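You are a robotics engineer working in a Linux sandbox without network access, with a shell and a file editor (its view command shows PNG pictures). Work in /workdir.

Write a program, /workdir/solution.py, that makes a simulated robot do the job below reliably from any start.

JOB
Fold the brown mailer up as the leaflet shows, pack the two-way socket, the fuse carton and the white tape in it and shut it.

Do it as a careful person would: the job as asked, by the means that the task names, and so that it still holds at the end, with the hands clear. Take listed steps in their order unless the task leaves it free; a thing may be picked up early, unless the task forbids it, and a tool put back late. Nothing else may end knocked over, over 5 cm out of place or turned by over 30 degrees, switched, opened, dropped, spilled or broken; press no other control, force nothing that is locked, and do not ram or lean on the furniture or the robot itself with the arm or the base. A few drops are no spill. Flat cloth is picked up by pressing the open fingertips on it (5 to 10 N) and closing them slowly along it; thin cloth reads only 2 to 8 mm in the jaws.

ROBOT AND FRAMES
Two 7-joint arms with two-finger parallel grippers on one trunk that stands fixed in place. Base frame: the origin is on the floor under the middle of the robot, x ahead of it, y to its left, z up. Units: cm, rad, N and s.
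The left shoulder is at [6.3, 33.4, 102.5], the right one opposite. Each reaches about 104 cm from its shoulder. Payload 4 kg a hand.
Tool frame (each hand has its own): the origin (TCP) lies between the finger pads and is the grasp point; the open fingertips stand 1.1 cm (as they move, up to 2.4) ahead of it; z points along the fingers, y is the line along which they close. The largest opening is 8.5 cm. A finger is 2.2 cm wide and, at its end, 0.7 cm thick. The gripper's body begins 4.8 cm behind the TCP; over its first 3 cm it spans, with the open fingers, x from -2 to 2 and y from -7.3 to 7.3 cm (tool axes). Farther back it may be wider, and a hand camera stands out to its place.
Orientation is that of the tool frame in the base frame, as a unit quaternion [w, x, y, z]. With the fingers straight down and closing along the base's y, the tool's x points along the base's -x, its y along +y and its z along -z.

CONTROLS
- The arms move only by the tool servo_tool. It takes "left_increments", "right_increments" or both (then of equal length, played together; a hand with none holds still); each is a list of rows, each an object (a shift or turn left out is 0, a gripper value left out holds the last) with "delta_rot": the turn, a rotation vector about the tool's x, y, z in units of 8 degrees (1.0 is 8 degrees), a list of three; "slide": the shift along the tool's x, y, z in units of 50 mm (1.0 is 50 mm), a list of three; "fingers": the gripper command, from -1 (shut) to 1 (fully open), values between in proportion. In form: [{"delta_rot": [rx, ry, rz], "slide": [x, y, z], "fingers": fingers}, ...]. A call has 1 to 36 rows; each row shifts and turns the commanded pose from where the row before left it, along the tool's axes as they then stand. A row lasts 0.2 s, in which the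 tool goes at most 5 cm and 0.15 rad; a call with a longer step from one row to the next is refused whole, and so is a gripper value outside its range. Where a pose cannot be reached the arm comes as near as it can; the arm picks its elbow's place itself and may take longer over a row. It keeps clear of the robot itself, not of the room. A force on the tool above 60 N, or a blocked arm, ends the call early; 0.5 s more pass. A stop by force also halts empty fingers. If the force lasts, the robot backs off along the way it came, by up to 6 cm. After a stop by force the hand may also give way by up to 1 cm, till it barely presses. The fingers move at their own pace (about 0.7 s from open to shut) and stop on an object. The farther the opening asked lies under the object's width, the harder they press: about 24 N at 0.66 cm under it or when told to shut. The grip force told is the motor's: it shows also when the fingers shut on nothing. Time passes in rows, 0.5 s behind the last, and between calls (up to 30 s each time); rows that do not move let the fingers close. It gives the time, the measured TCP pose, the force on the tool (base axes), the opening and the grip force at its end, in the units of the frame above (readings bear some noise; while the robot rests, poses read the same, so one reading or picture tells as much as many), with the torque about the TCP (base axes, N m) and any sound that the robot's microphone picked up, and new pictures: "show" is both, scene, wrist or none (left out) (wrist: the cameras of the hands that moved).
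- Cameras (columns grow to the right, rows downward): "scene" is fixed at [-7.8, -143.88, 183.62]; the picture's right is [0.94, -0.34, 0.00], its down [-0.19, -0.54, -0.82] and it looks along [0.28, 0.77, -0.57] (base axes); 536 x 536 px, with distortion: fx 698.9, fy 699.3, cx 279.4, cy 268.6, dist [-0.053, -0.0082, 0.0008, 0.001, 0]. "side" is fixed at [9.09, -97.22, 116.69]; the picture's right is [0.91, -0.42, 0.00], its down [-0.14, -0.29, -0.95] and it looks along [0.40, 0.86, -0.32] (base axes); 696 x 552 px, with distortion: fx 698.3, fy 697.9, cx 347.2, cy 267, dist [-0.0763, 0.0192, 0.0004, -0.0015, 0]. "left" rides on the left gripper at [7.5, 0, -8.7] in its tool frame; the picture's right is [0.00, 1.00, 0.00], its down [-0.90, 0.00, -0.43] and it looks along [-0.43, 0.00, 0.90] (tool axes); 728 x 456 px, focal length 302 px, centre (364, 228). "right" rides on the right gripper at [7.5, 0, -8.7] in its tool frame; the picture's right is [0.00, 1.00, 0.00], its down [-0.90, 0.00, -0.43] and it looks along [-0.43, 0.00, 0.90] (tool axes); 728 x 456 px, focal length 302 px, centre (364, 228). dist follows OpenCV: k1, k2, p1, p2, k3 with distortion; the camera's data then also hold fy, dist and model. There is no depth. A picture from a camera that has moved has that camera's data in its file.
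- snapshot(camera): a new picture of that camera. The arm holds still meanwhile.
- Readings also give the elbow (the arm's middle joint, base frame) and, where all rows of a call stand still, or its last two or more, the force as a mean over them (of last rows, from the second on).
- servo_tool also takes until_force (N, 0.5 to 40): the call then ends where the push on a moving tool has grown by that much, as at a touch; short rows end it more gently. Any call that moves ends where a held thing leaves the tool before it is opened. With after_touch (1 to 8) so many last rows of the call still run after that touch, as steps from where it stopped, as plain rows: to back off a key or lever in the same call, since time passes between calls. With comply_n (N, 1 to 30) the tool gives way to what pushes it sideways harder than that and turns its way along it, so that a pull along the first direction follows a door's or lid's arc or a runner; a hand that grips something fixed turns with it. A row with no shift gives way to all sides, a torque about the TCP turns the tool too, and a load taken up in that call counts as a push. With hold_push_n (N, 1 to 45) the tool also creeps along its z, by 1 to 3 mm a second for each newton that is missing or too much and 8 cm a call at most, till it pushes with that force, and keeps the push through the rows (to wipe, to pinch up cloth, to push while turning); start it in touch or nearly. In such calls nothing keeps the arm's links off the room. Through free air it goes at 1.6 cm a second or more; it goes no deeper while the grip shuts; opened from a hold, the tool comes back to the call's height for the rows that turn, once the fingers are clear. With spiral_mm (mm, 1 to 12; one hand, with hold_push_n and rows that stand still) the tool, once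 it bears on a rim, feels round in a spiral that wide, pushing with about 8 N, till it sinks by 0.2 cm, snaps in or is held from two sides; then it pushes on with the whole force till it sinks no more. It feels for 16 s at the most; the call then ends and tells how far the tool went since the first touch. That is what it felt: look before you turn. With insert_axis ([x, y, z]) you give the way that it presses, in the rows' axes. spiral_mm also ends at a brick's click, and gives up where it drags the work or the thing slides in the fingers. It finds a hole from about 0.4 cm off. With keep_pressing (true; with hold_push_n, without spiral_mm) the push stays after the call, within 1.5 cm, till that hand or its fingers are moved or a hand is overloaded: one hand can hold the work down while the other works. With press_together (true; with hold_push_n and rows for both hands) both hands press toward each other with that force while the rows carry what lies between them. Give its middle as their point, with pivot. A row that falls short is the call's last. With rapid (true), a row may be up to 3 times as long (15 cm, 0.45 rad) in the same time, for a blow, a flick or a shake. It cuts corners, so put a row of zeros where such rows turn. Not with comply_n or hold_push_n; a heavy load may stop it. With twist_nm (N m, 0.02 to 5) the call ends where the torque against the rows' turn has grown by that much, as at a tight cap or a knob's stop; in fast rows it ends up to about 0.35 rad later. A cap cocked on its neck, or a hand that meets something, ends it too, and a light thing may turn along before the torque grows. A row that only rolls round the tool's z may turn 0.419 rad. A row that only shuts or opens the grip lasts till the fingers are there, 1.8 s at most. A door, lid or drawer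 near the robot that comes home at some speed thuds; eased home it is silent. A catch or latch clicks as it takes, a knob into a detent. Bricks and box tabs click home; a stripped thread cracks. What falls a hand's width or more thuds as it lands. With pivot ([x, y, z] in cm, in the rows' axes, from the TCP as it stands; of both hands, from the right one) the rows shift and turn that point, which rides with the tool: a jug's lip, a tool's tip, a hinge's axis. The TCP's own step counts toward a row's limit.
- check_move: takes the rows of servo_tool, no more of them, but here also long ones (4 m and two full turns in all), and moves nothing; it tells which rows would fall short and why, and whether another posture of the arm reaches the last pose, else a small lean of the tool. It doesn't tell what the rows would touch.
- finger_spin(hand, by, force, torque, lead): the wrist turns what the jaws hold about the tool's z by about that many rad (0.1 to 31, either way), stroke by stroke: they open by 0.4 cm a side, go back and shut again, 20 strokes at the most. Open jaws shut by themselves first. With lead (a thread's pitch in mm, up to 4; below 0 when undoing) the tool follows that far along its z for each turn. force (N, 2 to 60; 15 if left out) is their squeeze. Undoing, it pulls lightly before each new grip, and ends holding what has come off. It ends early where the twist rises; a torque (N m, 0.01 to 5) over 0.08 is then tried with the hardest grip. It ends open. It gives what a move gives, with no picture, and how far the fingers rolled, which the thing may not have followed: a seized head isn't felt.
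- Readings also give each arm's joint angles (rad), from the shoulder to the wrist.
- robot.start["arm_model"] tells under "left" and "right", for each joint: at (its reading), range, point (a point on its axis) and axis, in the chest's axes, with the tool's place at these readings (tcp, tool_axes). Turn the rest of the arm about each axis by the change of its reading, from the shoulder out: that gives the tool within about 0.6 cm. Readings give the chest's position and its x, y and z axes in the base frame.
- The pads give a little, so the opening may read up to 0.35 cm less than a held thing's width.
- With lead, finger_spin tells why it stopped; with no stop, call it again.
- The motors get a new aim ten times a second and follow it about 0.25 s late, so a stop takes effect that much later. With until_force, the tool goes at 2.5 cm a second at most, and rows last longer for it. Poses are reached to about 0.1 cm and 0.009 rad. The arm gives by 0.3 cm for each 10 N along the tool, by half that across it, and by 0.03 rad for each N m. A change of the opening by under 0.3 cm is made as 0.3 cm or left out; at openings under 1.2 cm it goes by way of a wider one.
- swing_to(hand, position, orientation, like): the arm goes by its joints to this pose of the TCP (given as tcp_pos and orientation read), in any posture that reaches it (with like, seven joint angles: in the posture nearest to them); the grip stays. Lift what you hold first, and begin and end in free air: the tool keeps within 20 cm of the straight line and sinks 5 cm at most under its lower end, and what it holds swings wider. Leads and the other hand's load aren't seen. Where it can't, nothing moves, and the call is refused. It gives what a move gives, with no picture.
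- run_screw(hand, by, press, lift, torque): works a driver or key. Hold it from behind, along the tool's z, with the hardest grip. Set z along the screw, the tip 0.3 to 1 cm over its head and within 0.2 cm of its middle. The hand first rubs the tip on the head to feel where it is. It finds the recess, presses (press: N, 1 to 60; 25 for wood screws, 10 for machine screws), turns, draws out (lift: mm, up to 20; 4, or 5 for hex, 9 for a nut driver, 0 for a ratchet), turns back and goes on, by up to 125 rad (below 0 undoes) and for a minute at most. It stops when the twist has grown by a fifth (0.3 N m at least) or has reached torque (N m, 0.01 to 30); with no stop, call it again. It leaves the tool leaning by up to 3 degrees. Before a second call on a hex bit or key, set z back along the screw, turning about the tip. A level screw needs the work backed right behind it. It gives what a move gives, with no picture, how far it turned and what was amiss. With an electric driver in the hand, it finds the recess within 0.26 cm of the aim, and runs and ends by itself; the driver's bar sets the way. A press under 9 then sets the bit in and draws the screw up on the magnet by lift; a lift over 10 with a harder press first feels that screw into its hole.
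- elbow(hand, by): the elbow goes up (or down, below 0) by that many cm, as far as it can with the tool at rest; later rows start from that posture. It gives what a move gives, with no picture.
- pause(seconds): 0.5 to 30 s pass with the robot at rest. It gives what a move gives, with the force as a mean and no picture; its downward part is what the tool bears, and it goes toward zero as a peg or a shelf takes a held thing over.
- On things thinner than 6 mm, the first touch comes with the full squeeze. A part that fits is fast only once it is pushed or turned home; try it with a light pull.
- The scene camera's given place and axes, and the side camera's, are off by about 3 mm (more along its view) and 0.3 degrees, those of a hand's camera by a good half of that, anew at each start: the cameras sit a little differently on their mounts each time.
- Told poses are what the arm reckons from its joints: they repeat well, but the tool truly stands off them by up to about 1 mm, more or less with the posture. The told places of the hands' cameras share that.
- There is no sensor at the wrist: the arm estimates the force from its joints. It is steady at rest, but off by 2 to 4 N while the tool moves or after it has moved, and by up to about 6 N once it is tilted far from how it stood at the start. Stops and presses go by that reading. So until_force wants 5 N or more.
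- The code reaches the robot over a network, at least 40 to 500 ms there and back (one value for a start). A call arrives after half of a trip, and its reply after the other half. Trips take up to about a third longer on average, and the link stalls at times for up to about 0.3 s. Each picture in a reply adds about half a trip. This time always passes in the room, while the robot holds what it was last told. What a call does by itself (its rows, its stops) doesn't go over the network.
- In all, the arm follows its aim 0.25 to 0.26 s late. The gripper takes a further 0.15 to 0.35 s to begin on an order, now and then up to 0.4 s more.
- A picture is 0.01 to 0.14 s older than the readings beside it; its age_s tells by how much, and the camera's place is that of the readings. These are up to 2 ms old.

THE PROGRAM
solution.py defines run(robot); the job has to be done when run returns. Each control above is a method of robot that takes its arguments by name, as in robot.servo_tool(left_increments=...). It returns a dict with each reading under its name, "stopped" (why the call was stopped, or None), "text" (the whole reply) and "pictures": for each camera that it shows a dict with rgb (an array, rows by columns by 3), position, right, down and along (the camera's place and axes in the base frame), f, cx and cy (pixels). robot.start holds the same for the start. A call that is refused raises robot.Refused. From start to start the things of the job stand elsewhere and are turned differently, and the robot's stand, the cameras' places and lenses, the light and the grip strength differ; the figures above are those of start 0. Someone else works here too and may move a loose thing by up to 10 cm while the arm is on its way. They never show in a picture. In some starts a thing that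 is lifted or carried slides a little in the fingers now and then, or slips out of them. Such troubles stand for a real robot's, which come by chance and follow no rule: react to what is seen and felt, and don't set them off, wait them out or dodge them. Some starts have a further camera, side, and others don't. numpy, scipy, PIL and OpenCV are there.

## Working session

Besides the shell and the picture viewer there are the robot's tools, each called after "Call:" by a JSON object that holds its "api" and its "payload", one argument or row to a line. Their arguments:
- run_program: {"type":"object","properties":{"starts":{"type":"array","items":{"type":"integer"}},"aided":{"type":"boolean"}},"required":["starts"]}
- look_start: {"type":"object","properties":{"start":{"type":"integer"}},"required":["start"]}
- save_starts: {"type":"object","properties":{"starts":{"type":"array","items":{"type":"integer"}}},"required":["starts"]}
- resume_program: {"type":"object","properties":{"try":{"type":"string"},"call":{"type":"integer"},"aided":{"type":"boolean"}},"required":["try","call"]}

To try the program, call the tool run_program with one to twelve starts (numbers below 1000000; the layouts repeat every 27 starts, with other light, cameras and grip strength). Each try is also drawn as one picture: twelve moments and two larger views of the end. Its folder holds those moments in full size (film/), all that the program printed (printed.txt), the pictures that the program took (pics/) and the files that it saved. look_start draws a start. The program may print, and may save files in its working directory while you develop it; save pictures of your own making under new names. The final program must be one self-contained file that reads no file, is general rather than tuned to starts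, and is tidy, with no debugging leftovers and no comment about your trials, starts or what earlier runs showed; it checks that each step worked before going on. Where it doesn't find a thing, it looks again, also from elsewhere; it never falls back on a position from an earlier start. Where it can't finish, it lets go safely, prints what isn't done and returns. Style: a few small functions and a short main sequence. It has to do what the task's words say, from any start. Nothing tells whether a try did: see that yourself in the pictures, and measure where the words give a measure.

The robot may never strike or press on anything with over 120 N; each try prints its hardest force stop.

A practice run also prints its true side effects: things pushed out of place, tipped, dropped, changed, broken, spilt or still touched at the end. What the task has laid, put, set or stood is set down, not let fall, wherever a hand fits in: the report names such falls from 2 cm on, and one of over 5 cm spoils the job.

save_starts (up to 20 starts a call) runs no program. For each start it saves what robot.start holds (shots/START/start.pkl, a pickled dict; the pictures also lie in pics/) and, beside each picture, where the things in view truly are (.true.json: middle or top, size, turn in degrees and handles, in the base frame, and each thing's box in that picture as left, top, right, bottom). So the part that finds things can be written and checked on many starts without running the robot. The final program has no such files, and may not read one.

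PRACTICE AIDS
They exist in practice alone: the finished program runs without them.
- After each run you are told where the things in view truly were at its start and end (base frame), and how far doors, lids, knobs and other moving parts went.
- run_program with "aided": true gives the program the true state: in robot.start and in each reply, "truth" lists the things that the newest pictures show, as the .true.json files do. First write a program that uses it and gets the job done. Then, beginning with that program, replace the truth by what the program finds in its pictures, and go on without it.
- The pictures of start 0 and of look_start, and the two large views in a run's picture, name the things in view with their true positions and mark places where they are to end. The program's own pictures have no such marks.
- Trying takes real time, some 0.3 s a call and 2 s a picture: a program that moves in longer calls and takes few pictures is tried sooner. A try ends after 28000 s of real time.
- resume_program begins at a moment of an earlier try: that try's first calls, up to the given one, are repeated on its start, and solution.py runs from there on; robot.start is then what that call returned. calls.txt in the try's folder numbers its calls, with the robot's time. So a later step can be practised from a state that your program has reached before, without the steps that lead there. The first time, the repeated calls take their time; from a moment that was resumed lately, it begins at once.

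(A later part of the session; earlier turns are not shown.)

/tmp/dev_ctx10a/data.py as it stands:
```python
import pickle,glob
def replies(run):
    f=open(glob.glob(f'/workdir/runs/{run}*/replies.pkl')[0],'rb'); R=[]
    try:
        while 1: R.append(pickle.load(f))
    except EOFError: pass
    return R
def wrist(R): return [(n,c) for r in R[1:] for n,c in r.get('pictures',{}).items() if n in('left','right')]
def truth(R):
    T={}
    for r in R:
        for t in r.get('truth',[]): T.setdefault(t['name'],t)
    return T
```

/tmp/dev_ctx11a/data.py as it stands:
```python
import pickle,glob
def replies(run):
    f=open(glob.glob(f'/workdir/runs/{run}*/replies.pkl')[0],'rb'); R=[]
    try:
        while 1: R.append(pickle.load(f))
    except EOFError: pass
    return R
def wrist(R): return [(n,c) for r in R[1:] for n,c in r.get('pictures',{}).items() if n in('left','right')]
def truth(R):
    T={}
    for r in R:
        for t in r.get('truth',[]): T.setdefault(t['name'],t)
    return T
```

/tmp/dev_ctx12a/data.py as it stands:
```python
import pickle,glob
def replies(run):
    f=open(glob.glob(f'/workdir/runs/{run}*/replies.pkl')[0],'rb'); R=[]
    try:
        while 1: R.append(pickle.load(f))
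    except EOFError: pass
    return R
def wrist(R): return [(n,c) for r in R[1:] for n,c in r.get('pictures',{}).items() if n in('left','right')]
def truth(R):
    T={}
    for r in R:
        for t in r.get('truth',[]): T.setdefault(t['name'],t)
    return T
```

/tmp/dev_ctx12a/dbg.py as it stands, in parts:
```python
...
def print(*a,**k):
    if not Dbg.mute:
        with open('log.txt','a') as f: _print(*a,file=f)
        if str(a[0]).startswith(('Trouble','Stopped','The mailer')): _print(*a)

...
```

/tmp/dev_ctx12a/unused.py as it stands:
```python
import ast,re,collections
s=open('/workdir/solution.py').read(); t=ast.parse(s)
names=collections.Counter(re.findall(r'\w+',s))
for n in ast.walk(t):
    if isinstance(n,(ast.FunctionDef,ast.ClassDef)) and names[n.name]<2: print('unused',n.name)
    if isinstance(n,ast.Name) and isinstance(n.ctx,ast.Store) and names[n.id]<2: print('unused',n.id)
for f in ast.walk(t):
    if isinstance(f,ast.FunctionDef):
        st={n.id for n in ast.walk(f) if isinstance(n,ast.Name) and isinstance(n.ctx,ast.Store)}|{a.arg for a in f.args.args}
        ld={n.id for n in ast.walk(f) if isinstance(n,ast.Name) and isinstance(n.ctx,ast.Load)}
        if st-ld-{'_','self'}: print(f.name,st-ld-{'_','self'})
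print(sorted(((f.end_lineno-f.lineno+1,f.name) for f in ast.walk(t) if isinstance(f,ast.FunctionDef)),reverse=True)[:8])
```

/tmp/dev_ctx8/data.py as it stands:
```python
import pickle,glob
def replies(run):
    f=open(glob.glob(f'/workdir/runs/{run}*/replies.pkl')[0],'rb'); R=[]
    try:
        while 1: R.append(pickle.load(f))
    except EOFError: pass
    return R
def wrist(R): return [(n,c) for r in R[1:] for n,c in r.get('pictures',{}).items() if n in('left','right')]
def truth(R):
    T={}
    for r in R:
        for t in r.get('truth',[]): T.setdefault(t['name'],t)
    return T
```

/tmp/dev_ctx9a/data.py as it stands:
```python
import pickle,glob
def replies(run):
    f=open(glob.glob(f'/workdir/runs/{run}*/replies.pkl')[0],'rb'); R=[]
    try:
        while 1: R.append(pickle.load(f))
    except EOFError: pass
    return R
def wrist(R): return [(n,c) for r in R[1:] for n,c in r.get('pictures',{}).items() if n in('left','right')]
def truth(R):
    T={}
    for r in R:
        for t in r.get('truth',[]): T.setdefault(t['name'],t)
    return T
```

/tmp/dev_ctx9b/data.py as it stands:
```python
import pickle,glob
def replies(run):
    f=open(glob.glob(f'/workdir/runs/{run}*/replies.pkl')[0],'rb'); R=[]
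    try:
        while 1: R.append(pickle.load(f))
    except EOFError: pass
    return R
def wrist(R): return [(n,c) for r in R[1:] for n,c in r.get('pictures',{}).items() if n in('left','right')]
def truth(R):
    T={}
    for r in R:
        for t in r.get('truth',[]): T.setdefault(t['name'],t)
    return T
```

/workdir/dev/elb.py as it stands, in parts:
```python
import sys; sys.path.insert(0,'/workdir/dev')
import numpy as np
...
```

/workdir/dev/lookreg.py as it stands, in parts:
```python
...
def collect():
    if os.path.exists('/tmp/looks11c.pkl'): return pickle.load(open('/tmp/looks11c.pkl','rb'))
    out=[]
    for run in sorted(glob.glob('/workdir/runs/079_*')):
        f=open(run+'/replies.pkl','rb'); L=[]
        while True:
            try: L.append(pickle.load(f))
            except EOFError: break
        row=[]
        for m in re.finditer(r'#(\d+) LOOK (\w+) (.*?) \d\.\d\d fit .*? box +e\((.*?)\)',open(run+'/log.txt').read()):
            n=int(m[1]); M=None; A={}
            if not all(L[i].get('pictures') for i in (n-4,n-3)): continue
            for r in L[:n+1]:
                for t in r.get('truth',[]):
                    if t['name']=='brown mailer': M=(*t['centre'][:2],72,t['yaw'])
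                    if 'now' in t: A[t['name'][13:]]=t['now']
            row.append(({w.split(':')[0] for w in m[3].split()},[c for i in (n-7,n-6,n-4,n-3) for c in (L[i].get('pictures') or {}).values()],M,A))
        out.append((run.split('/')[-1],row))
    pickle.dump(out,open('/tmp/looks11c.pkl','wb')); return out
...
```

View /tmp/e.png

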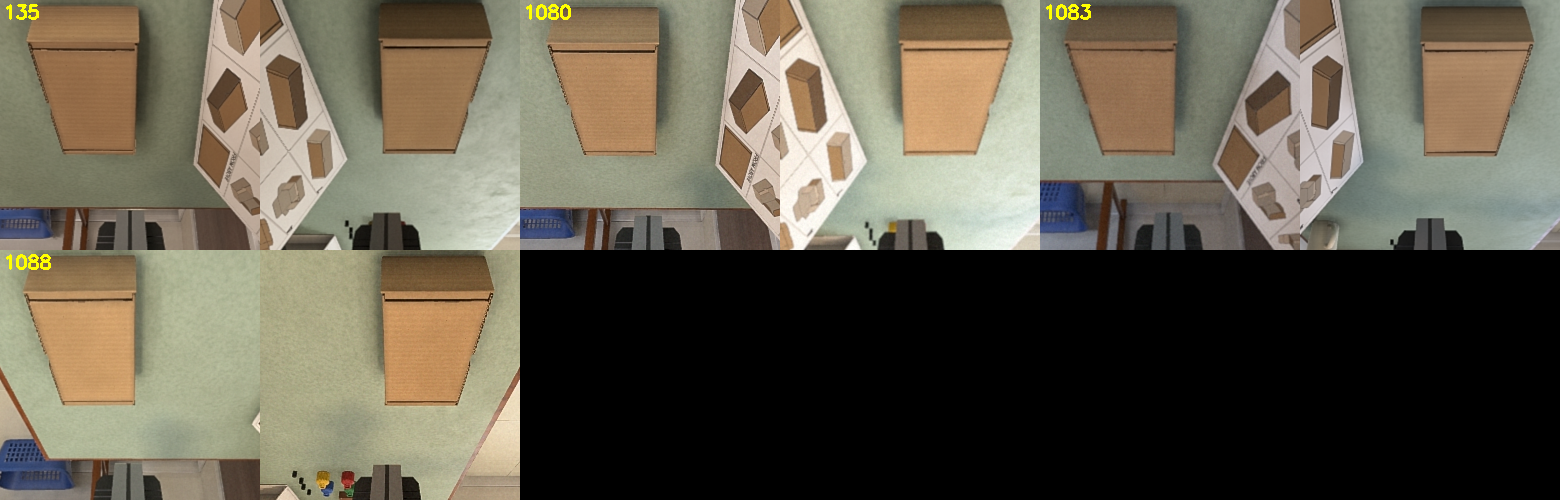

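```bash
cd /workdir; cat > /tmp/nud.py <<'E'
import sys,glob,re; sys.path.insert(0,'/workdir/dev')
from data import *
import numpy as np
for d in sorted(glob.glob('/workdir/runs/076_*')+glob.glob('/workdir/runs/079_*')+glob.glob('/workdir/runs/08*')):
    run=d.split('/')[-1]; L=open(d+'/log.txt').read()
    m=re.search(r'#(\d+) LOOK \w+ lid:-?\d+ front:(\d+) lw.*?box +e\((.*?)\)',L)
    if not m: continue
    m0=re.search(r'#(\d+) LOOK \w+ lid:-?\d+ front:(\d+) lfe:8.*?fit +e\((.*?)\)',L)
    R=replies(run); n=int(m[1]); A={}; o=[]
    for i,r in enumerate(R[:n+1]):
        for t in r.get('truth',[]):
            if t['name']=='brown mailer front wall' and i>n-32: o.append(round(t['now']))
    print(run,'seen',m0[2],'->',m[2],'fit err',m0[3],'true',o,re.findall(r'pinch (\S+)',L))
E
python3 /tmp/nud.py
```

```text
076_start104 seen 83 -> 91 fit err 0.10,0.06,-0.2 true [82, 82, 82, 82, 90, 90, 90, 90, 90, 90, 90, 90, 90] ['1.12', '1.31']
076_start106 seen 83 -> 91 fit err -0.09,0.05,0.2 true [82, 82, 82, 82, 91, 91, 91, 91, 91, 91, 91, 91, 91] ['1.12', '1.15']
076_start108 seen 84 -> 91 fit err 0.15,0.05,0.4 true [83, 83, 83, 83, 90, 90, 90, 90, 90, 90, 90, 90, 90] ['1.27', '1.33']
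076_start111 seen 83 -> 91 fit err 0.22,-0.07,0.2 true [82, 82, 82, 82, 90, 90, 90, 90, 90, 90, 90, 90, 90] ['1.15', '1.08']
076_start126 seen 82 -> 91 fit err 0.01,0.10,0.4 true [81, 81, 81, 81, 90, 90, 90, 90, 90, 90, 90, 90, 90] ['1.6', '1.25']
076_start137 seen 82 -> 91 fit err -0.06,0.12,0.2 true [81, 81, 81, 81, 90, 90, 90, 90, 90, 90, 90, 90, 90] ['1.08', '1.27']
079_start1081 seen 83 -> 90 fit err 0.19,-0.01,0.0 true [83, 83, 83, 83, 90, 90, 90, 90, 90, 90, 90, 90, 90] ['1.36', '1.4']
079_start1082 seen 82 -> 91 fit err 0.06,0.03,-0.2 true [82, 82, 82, 82, 91, 91, 91, 91, 91, 91, 91, 91, 91] ['1.73', '1.68']
079_start1089 seen 82 -> 92 fit err -0.07,-0.23,0.0 true [82, 82, 82, 82, 91, 91, 91, 91, 91, 91, 91, 91, 91] ['1.44', '1.63']
079_start1097 seen 80 -> 90 fit err -0.25,-0.02,0.2 true [82, 82, 82, 82, 89, 89, 89, 89, 89, 88, 88, 88, 88] ['1.65', '1.23']
079_start1105 seen 82 -> 91 fit err 0.02,-0.13,-0.2 true [81, 81, 81, 81, 90, 90, 90, 90, 90, 90, 90, 90, 90] ['1.17', '1.17']
080_start1080 seen 83 -> 90 fit err -0.05,-0.09,1.0 true [82, 82, 82, 82, 90, 90, 90, 90, 90, 90, 90, 90, 90] ['1.12', '1.16']
080_start1083 seen 82 -> 91 fit err 0.04,0.08,0.8 true [81, 81, 81, 81, 91, 91, 91, 91, 91, 91, 91, 91, 91] ['1.01', '1.11']
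080_start1088 seen 81 -> 84 fit err 0.10,-0.07,1.0 true [81, 81, 81, 81, 90, 90, 90, 90, 90, 90, 90, 90, 90] ['1.59', '1.71']
080_start135 seen 84 -> 91 fit err -0.01,0.04,0.2 true [83, 83, 83, 83, 91, 91, 91, 91, 91, 91, 91, 91, 91] ['1.26', '1.07']
```

```bash
cd /workdir; cat > /tmp/yaw.py <<'E'
import sys,glob,re; sys.path.insert(0,'/workdir/dev')
from data import *
import numpy as np
for d in sorted(glob.glob('/workdir/runs/076_*')+glob.glob('/workdir/runs/079_*')+glob.glob('/workdir/runs/08*')):
    run=d.split('/')[-1]; L=open(d+'/log.txt').read(); R=replies(run); o=[]
    for m in list(re.finditer(r'#(\d+) LOOK',L))[:7]:
        n=int(m[1]); M=None
        for r in R[:n+1]:
            for t in r.get('truth',[]):
                if t['name']=='brown mailer': M=t
        o.append(f"({M['centre'][0]:.1f},{M['centre'][1]:.1f},{M['yaw']+90:.0f})")
    print(run,*o)
E
python3 /tmp/yaw.py
```

```text
076_start104 (41.9,-0.1,0) (41.7,-0.2,0) (41.7,-0.3,0) (41.7,-0.2,0) (41.6,-0.2,0) (41.7,0.0,0) (41.8,-0.3,0)
076_start106 (41.3,-0.2,2) (41.0,-0.3,2) (41.0,-0.3,2) (41.0,-0.3,2) (40.9,-0.3,2) (40.9,0.0,3) (41.2,-0.4,3)
076_start108 (36.9,-0.2,1) (36.7,-0.2,0) (36.7,-0.3,0) (36.7,-0.3,0) (36.7,-0.3,0) (36.7,0.0,0) (36.9,-0.1,0)
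076_start111 (38.0,-0.1,1) (37.8,-0.2,1) (37.8,-0.2,1) (37.8,-0.2,1) (37.9,-0.3,1) (38.0,-0.1,1) (38.3,-0.5,1)
076_start126 (39.1,-0.1,0) (38.9,-0.3,0) (38.9,-0.3,0) (38.9,-0.3,0) (38.9,-0.3,0) (39.0,0.1,0) (39.1,-0.3,1)
076_start137 (42.6,0.0,0) (42.4,0.0,0) (42.4,0.0,0) (42.4,0.0,0) (42.4,0.0,0) (42.5,0.4,0) (42.7,0.2,1)
079_start1080 (36.9,-0.2,1) (36.7,-0.3,1) (36.7,-0.3,1)
079_start1081 (45.5,0.1,1) (45.3,0.0,1) (45.3,0.0,1) (45.3,0.1,1) (45.3,0.1,1) (45.4,0.4,1) (45.5,0.1,0)
079_start1082 (42.1,0.1,-1) (42.0,-0.1,-1) (42.1,-0.1,-1) (42.1,-0.1,-1) (42.1,-0.1,-1) (42.2,0.2,-1) (42.5,-0.1,-1)
079_start1089 (45.2,-0.1,2) (45.0,-0.4,2) (45.0,-0.4,2) (45.0,-0.5,2) (44.9,-0.5,2) (44.9,-0.3,3) (45.2,-0.7,4)
079_start1097 (44.5,0.0,-1) (44.3,-0.1,-1) (44.3,-0.1,-1) (44.3,-0.1,-1) (44.3,-0.1,-1) (44.5,0.4,0) (44.7,0.1,0)
079_start1105 (41.2,-0.3,2) (41.0,-0.4,2) (41.0,-0.4,2) (41.0,-0.4,2) (41.0,-0.4,2) (41.0,-0.2,2) (41.1,-0.7,2)
080_start1080 (36.8,-0.2,1) (36.5,-0.3,1) (36.5,-0.3,1) (36.6,-0.3,1) (36.5,-0.3,1) (36.5,-0.1,2) (36.8,-0.5,2)
080_start1083 (37.2,0.0,1) (37.1,-0.1,0) (37.0,-0.1,0) (37.0,-0.1,0) (37.0,-0.1,0) (37.0,0.3,1) (37.2,0.0,1)
080_start1088 (44.1,-0.1,3) (43.9,-0.2,2) (43.9,-0.2,2) (43.9,-0.2,2) (43.8,-0.2,2) (43.8,0.0,3) (43.9,-0.3,4)
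080_start135 (37.5,-0.2,1) (37.3,-0.4,1) (37.3,-0.4,1) (37.3,-0.4,1) (37.2,-0.4,1) (37.2,0.0,1) (37.5,-0.2,2)
```

```bash
cd /workdir; dev/final; python3 dev/unused.py; wc -l solution.py; awk 'length>120' solution.py; grep -n "print\|open(\|truth" solution.py; cat dev/p2_model.py; sed -n 1,60p dev/p3_see.py; grep -n "#" solution.py | grep -v -- "-----"
```

```text
unused run
[(29, 'shut_lid'), (28, 'pick'), (28, 'move'), (26, 'fold_side'), (24, 'lay_out'), (22, 'fold_back'), (21, 'roll_side'), (21, 'make_panels')]
1391 solution.py
598:        print("Trouble:", trouble)
1389:            print(f"Stopped: {trouble}. Not done: {', '.join(name for name, *_ in STEPS[done:])}.")
1391:    print("The mailer is folded, packed and shut.")


# ---------------------------------------------------------------- the blank
# Its frame has u to the right and v toward the lid, from the middle of the base.

CARD = 0.3
WALL_V, SIDE_U, EAR_U, WING_U = 5.65, 9.83, 9.48, 8.7
LID_V, TUCK_V, HEIGHT = 11.97, 22.93, 6.31
LID, HINGE_Z = TUCK_V - LID_V, HEIGHT + CARD / 2


def mirrored(half):
    return half + [(-u, v) for u, v in half[::-1]]


def make_panels():
    """name: (parent, a point on its crease, the way out from the crease, outline when flat)"""
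    notch = [(1.1 * sin(a), -11.95 + 1.1 * cos(a)) for a in (15, 50, 90)]
    panels = {
        "base": (None, None, None, mirrored([(SIDE_U, -WALL_V), (SIDE_U, WALL_V)])),
        "front": ("base", (0, -WALL_V), (0, -1), mirrored(notch + [(9.55, -11.95), (9.55, -WALL_V)])),
        "back": ("base", (0, WALL_V), (0, 1), mirrored([(9.55, WALL_V), (9.55, LID_V)])),
        "lid": ("back", (0, LID_V), (0, 1), mirrored([(8.8, LID_V), (8.8, TUCK_V)])),
        "tuck": ("lid", (0, TUCK_V), (0, 1), mirrored([(8.3, TUCK_V), (8.3, 26.7), (7.7, 28.1), (6.3, 28.7)]))}
    ear = [(EAR_U, 5.95), (14.75, 5.95), (14.75, 10.2), (12.3, 11.6), (EAR_U, 11.7)]
    inner = [(16.81, 5.4), (22.95, 5.1), (22.95, 3.9), (23.2, 3.7), (23.2, 2.2), (22.95, 2.0)]
    for s in HANDS:
        for name, parent, crease, outline in [
                ("front ear", "front", EAR_U, [(u, -v) for u, v in ear]),
                ("back ear", "back", EAR_U, ear),
                ("wing", "lid", WING_U, [(8.7, 12.25), (11, 13), (13, 15.2), (14.2, 17), (14.2, 20.45), (8.7, 22.4)]),
                ("outer", "base", SIDE_U, [(SIDE_U, -5.8), (16.14, -5.8), (16.14, 5.8), (SIDE_U, 5.8)]),
                ("top", ("outer", s), 16.14, [(16.14, -5.8), (16.81, -5.8), (16.81, 5.8), (16.14, 5.8)]),
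                ("inner", ("top", s), 16.81, inner + [(u, -v) for u, v in inner[::-1]])]:
            panels[name, s] = (parent, (s * crease, 0), (s, 0), [(s * u, v) for u, v in outline])
    return panels


PANELS = make_panels()


def folded(name, angles, points=None, z=CARD / 2):
    """Where points of a panel (by default its outline) are, with the creases at these angles."""
    points = np.asarray(PANELS[name][3] if points is None else points, float)
    points = np.concatenate([points[..., :2], np.full(points.shape[:-1] + (1,), z)], -1)
    while name != "base":
        parent, crease, (du, dv), _ = PANELS[name]
        pivot = vec(*crease, CARD / 2)
        points = (points - pivot) @ turn3((dv, -du, 0), angles.get(name, 0)).T + pivot
        name = parent
    return points


# ---------------------------------------------------------------- seeing

SOCKET, CARTON, TAPE = "two-way socket", "fuse carton", "white tape"
SIZES = {SOCKET: (6.2, 3.7, 2.1), CARTON: (6.6, 4.0, 1.8), TAPE: (4.6, 4.6, 1.8)}
SURE_SCORE, FAINT_SCORE = {SOCKET: 0.55, CARTON: 0.55, TAPE: 0.73}, 0.28


class Grid:
    """Square cells over a part of the table: x along the rows, y along the columns."""

    def __init__(self, low, high, cell):
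        self.low, self.cell = vec(*low), cell
        self.x, self.y = np.mgrid[low[0]:high[0]:cell, low[1]:high[1]:cell]

    def points(self, height):
        return np.dstack([self.x, self.y, np.full(self.x.shape, TABLE + height)])

    def at(self, values, points):
        cells = np.clip(np.round((points[..., :2] - self.low) / self.cell), 0, vec(*values.shape) - 1).astype(int)
        return values[cells[..., 0], cells[..., 1]]

    def cover(self, outlines):
        return filled(self.x.shape, [((o[:, :2] - self.low) / self.cell)[:, ::-1] for o in outlines])

    def distance(self, mask):
        return cv2.distanceTransform((~mask).astype(np.uint8), cv2.DIST_L2, 5) * self.cell

    def away(self, point):
        return np.hypot(self.x - point[0], self.y - point[1])


WORKPLACE = Grid((12, -60), (98, 64), 0.4)


def around(point, half, cell=0.25):
    return Grid(vec(*point[:2]) - half, vec(*point[:2]) + half + cell / 2, cell)


def filled(shape, outlines):
    mask = np.zeros(shape, np.uint8)
    for outline in outlines:
        cv2.fillPoly(mask, [np.round(np.clip(outline, -5e3, 5e3) * 16).astype(np.int32)], 1, shift=4)
    return mask > 0


class View:
    """A hand camera's picture, as colour features that are zero on the bare table."""

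    def __init__(self, picture, opening):
        self.camera = picture
        r, g, b = np.log(picture["rgb"].astype(np.float32) + 8).transpose(2, 0, 1)
        down, across = np.indices(r.shape) - vec(picture["cy"], picture["cx"])[:, None, None]
        above_fingers = down < 17 + np.maximum(np.abs(across) - 20 - 14 * opening, 0) / 2
        self.clear = np.float32(above_fingers | (np.abs(across) < 10.5 * opening - 2) & (down < 150))
        green = cv2.GaussianBlur(g - (r + b) / 2, (0, 0), 2)
        lit = (self.clear > 0) & (g > np.log(35)) & (picture["rgb"][..., 0] < 252)
        table = lit & (green > np.percentile(green[lit], 88) - 0.025)
        green, red, pale, blue = (f - np.median(f[table]) for f in (green, r - g, b + r - g, b - r))
43:# A pose is [x, y, z, lean x, lean y, heading, opening]: the point between the
44:# fingertips, how far the hand leans from upright (degrees), the side that its
45:# camera is on (degrees) and the opening.
261:# Its frame has u to the right and v toward the lid, from the middle of the base.
701:    # The finger that lifts the front wall must come down either well on the table or well off it.
```

```bash
cd /workdir; cp solution.py /tmp/solution_081.py; rm -rf /tmp/dev_ctx12b; cp -r dev /tmp/dev_ctx12b; md5sum solution.py
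```

```text
2bac0c03a20e2492892894cadc92cfa8  solution.py
```

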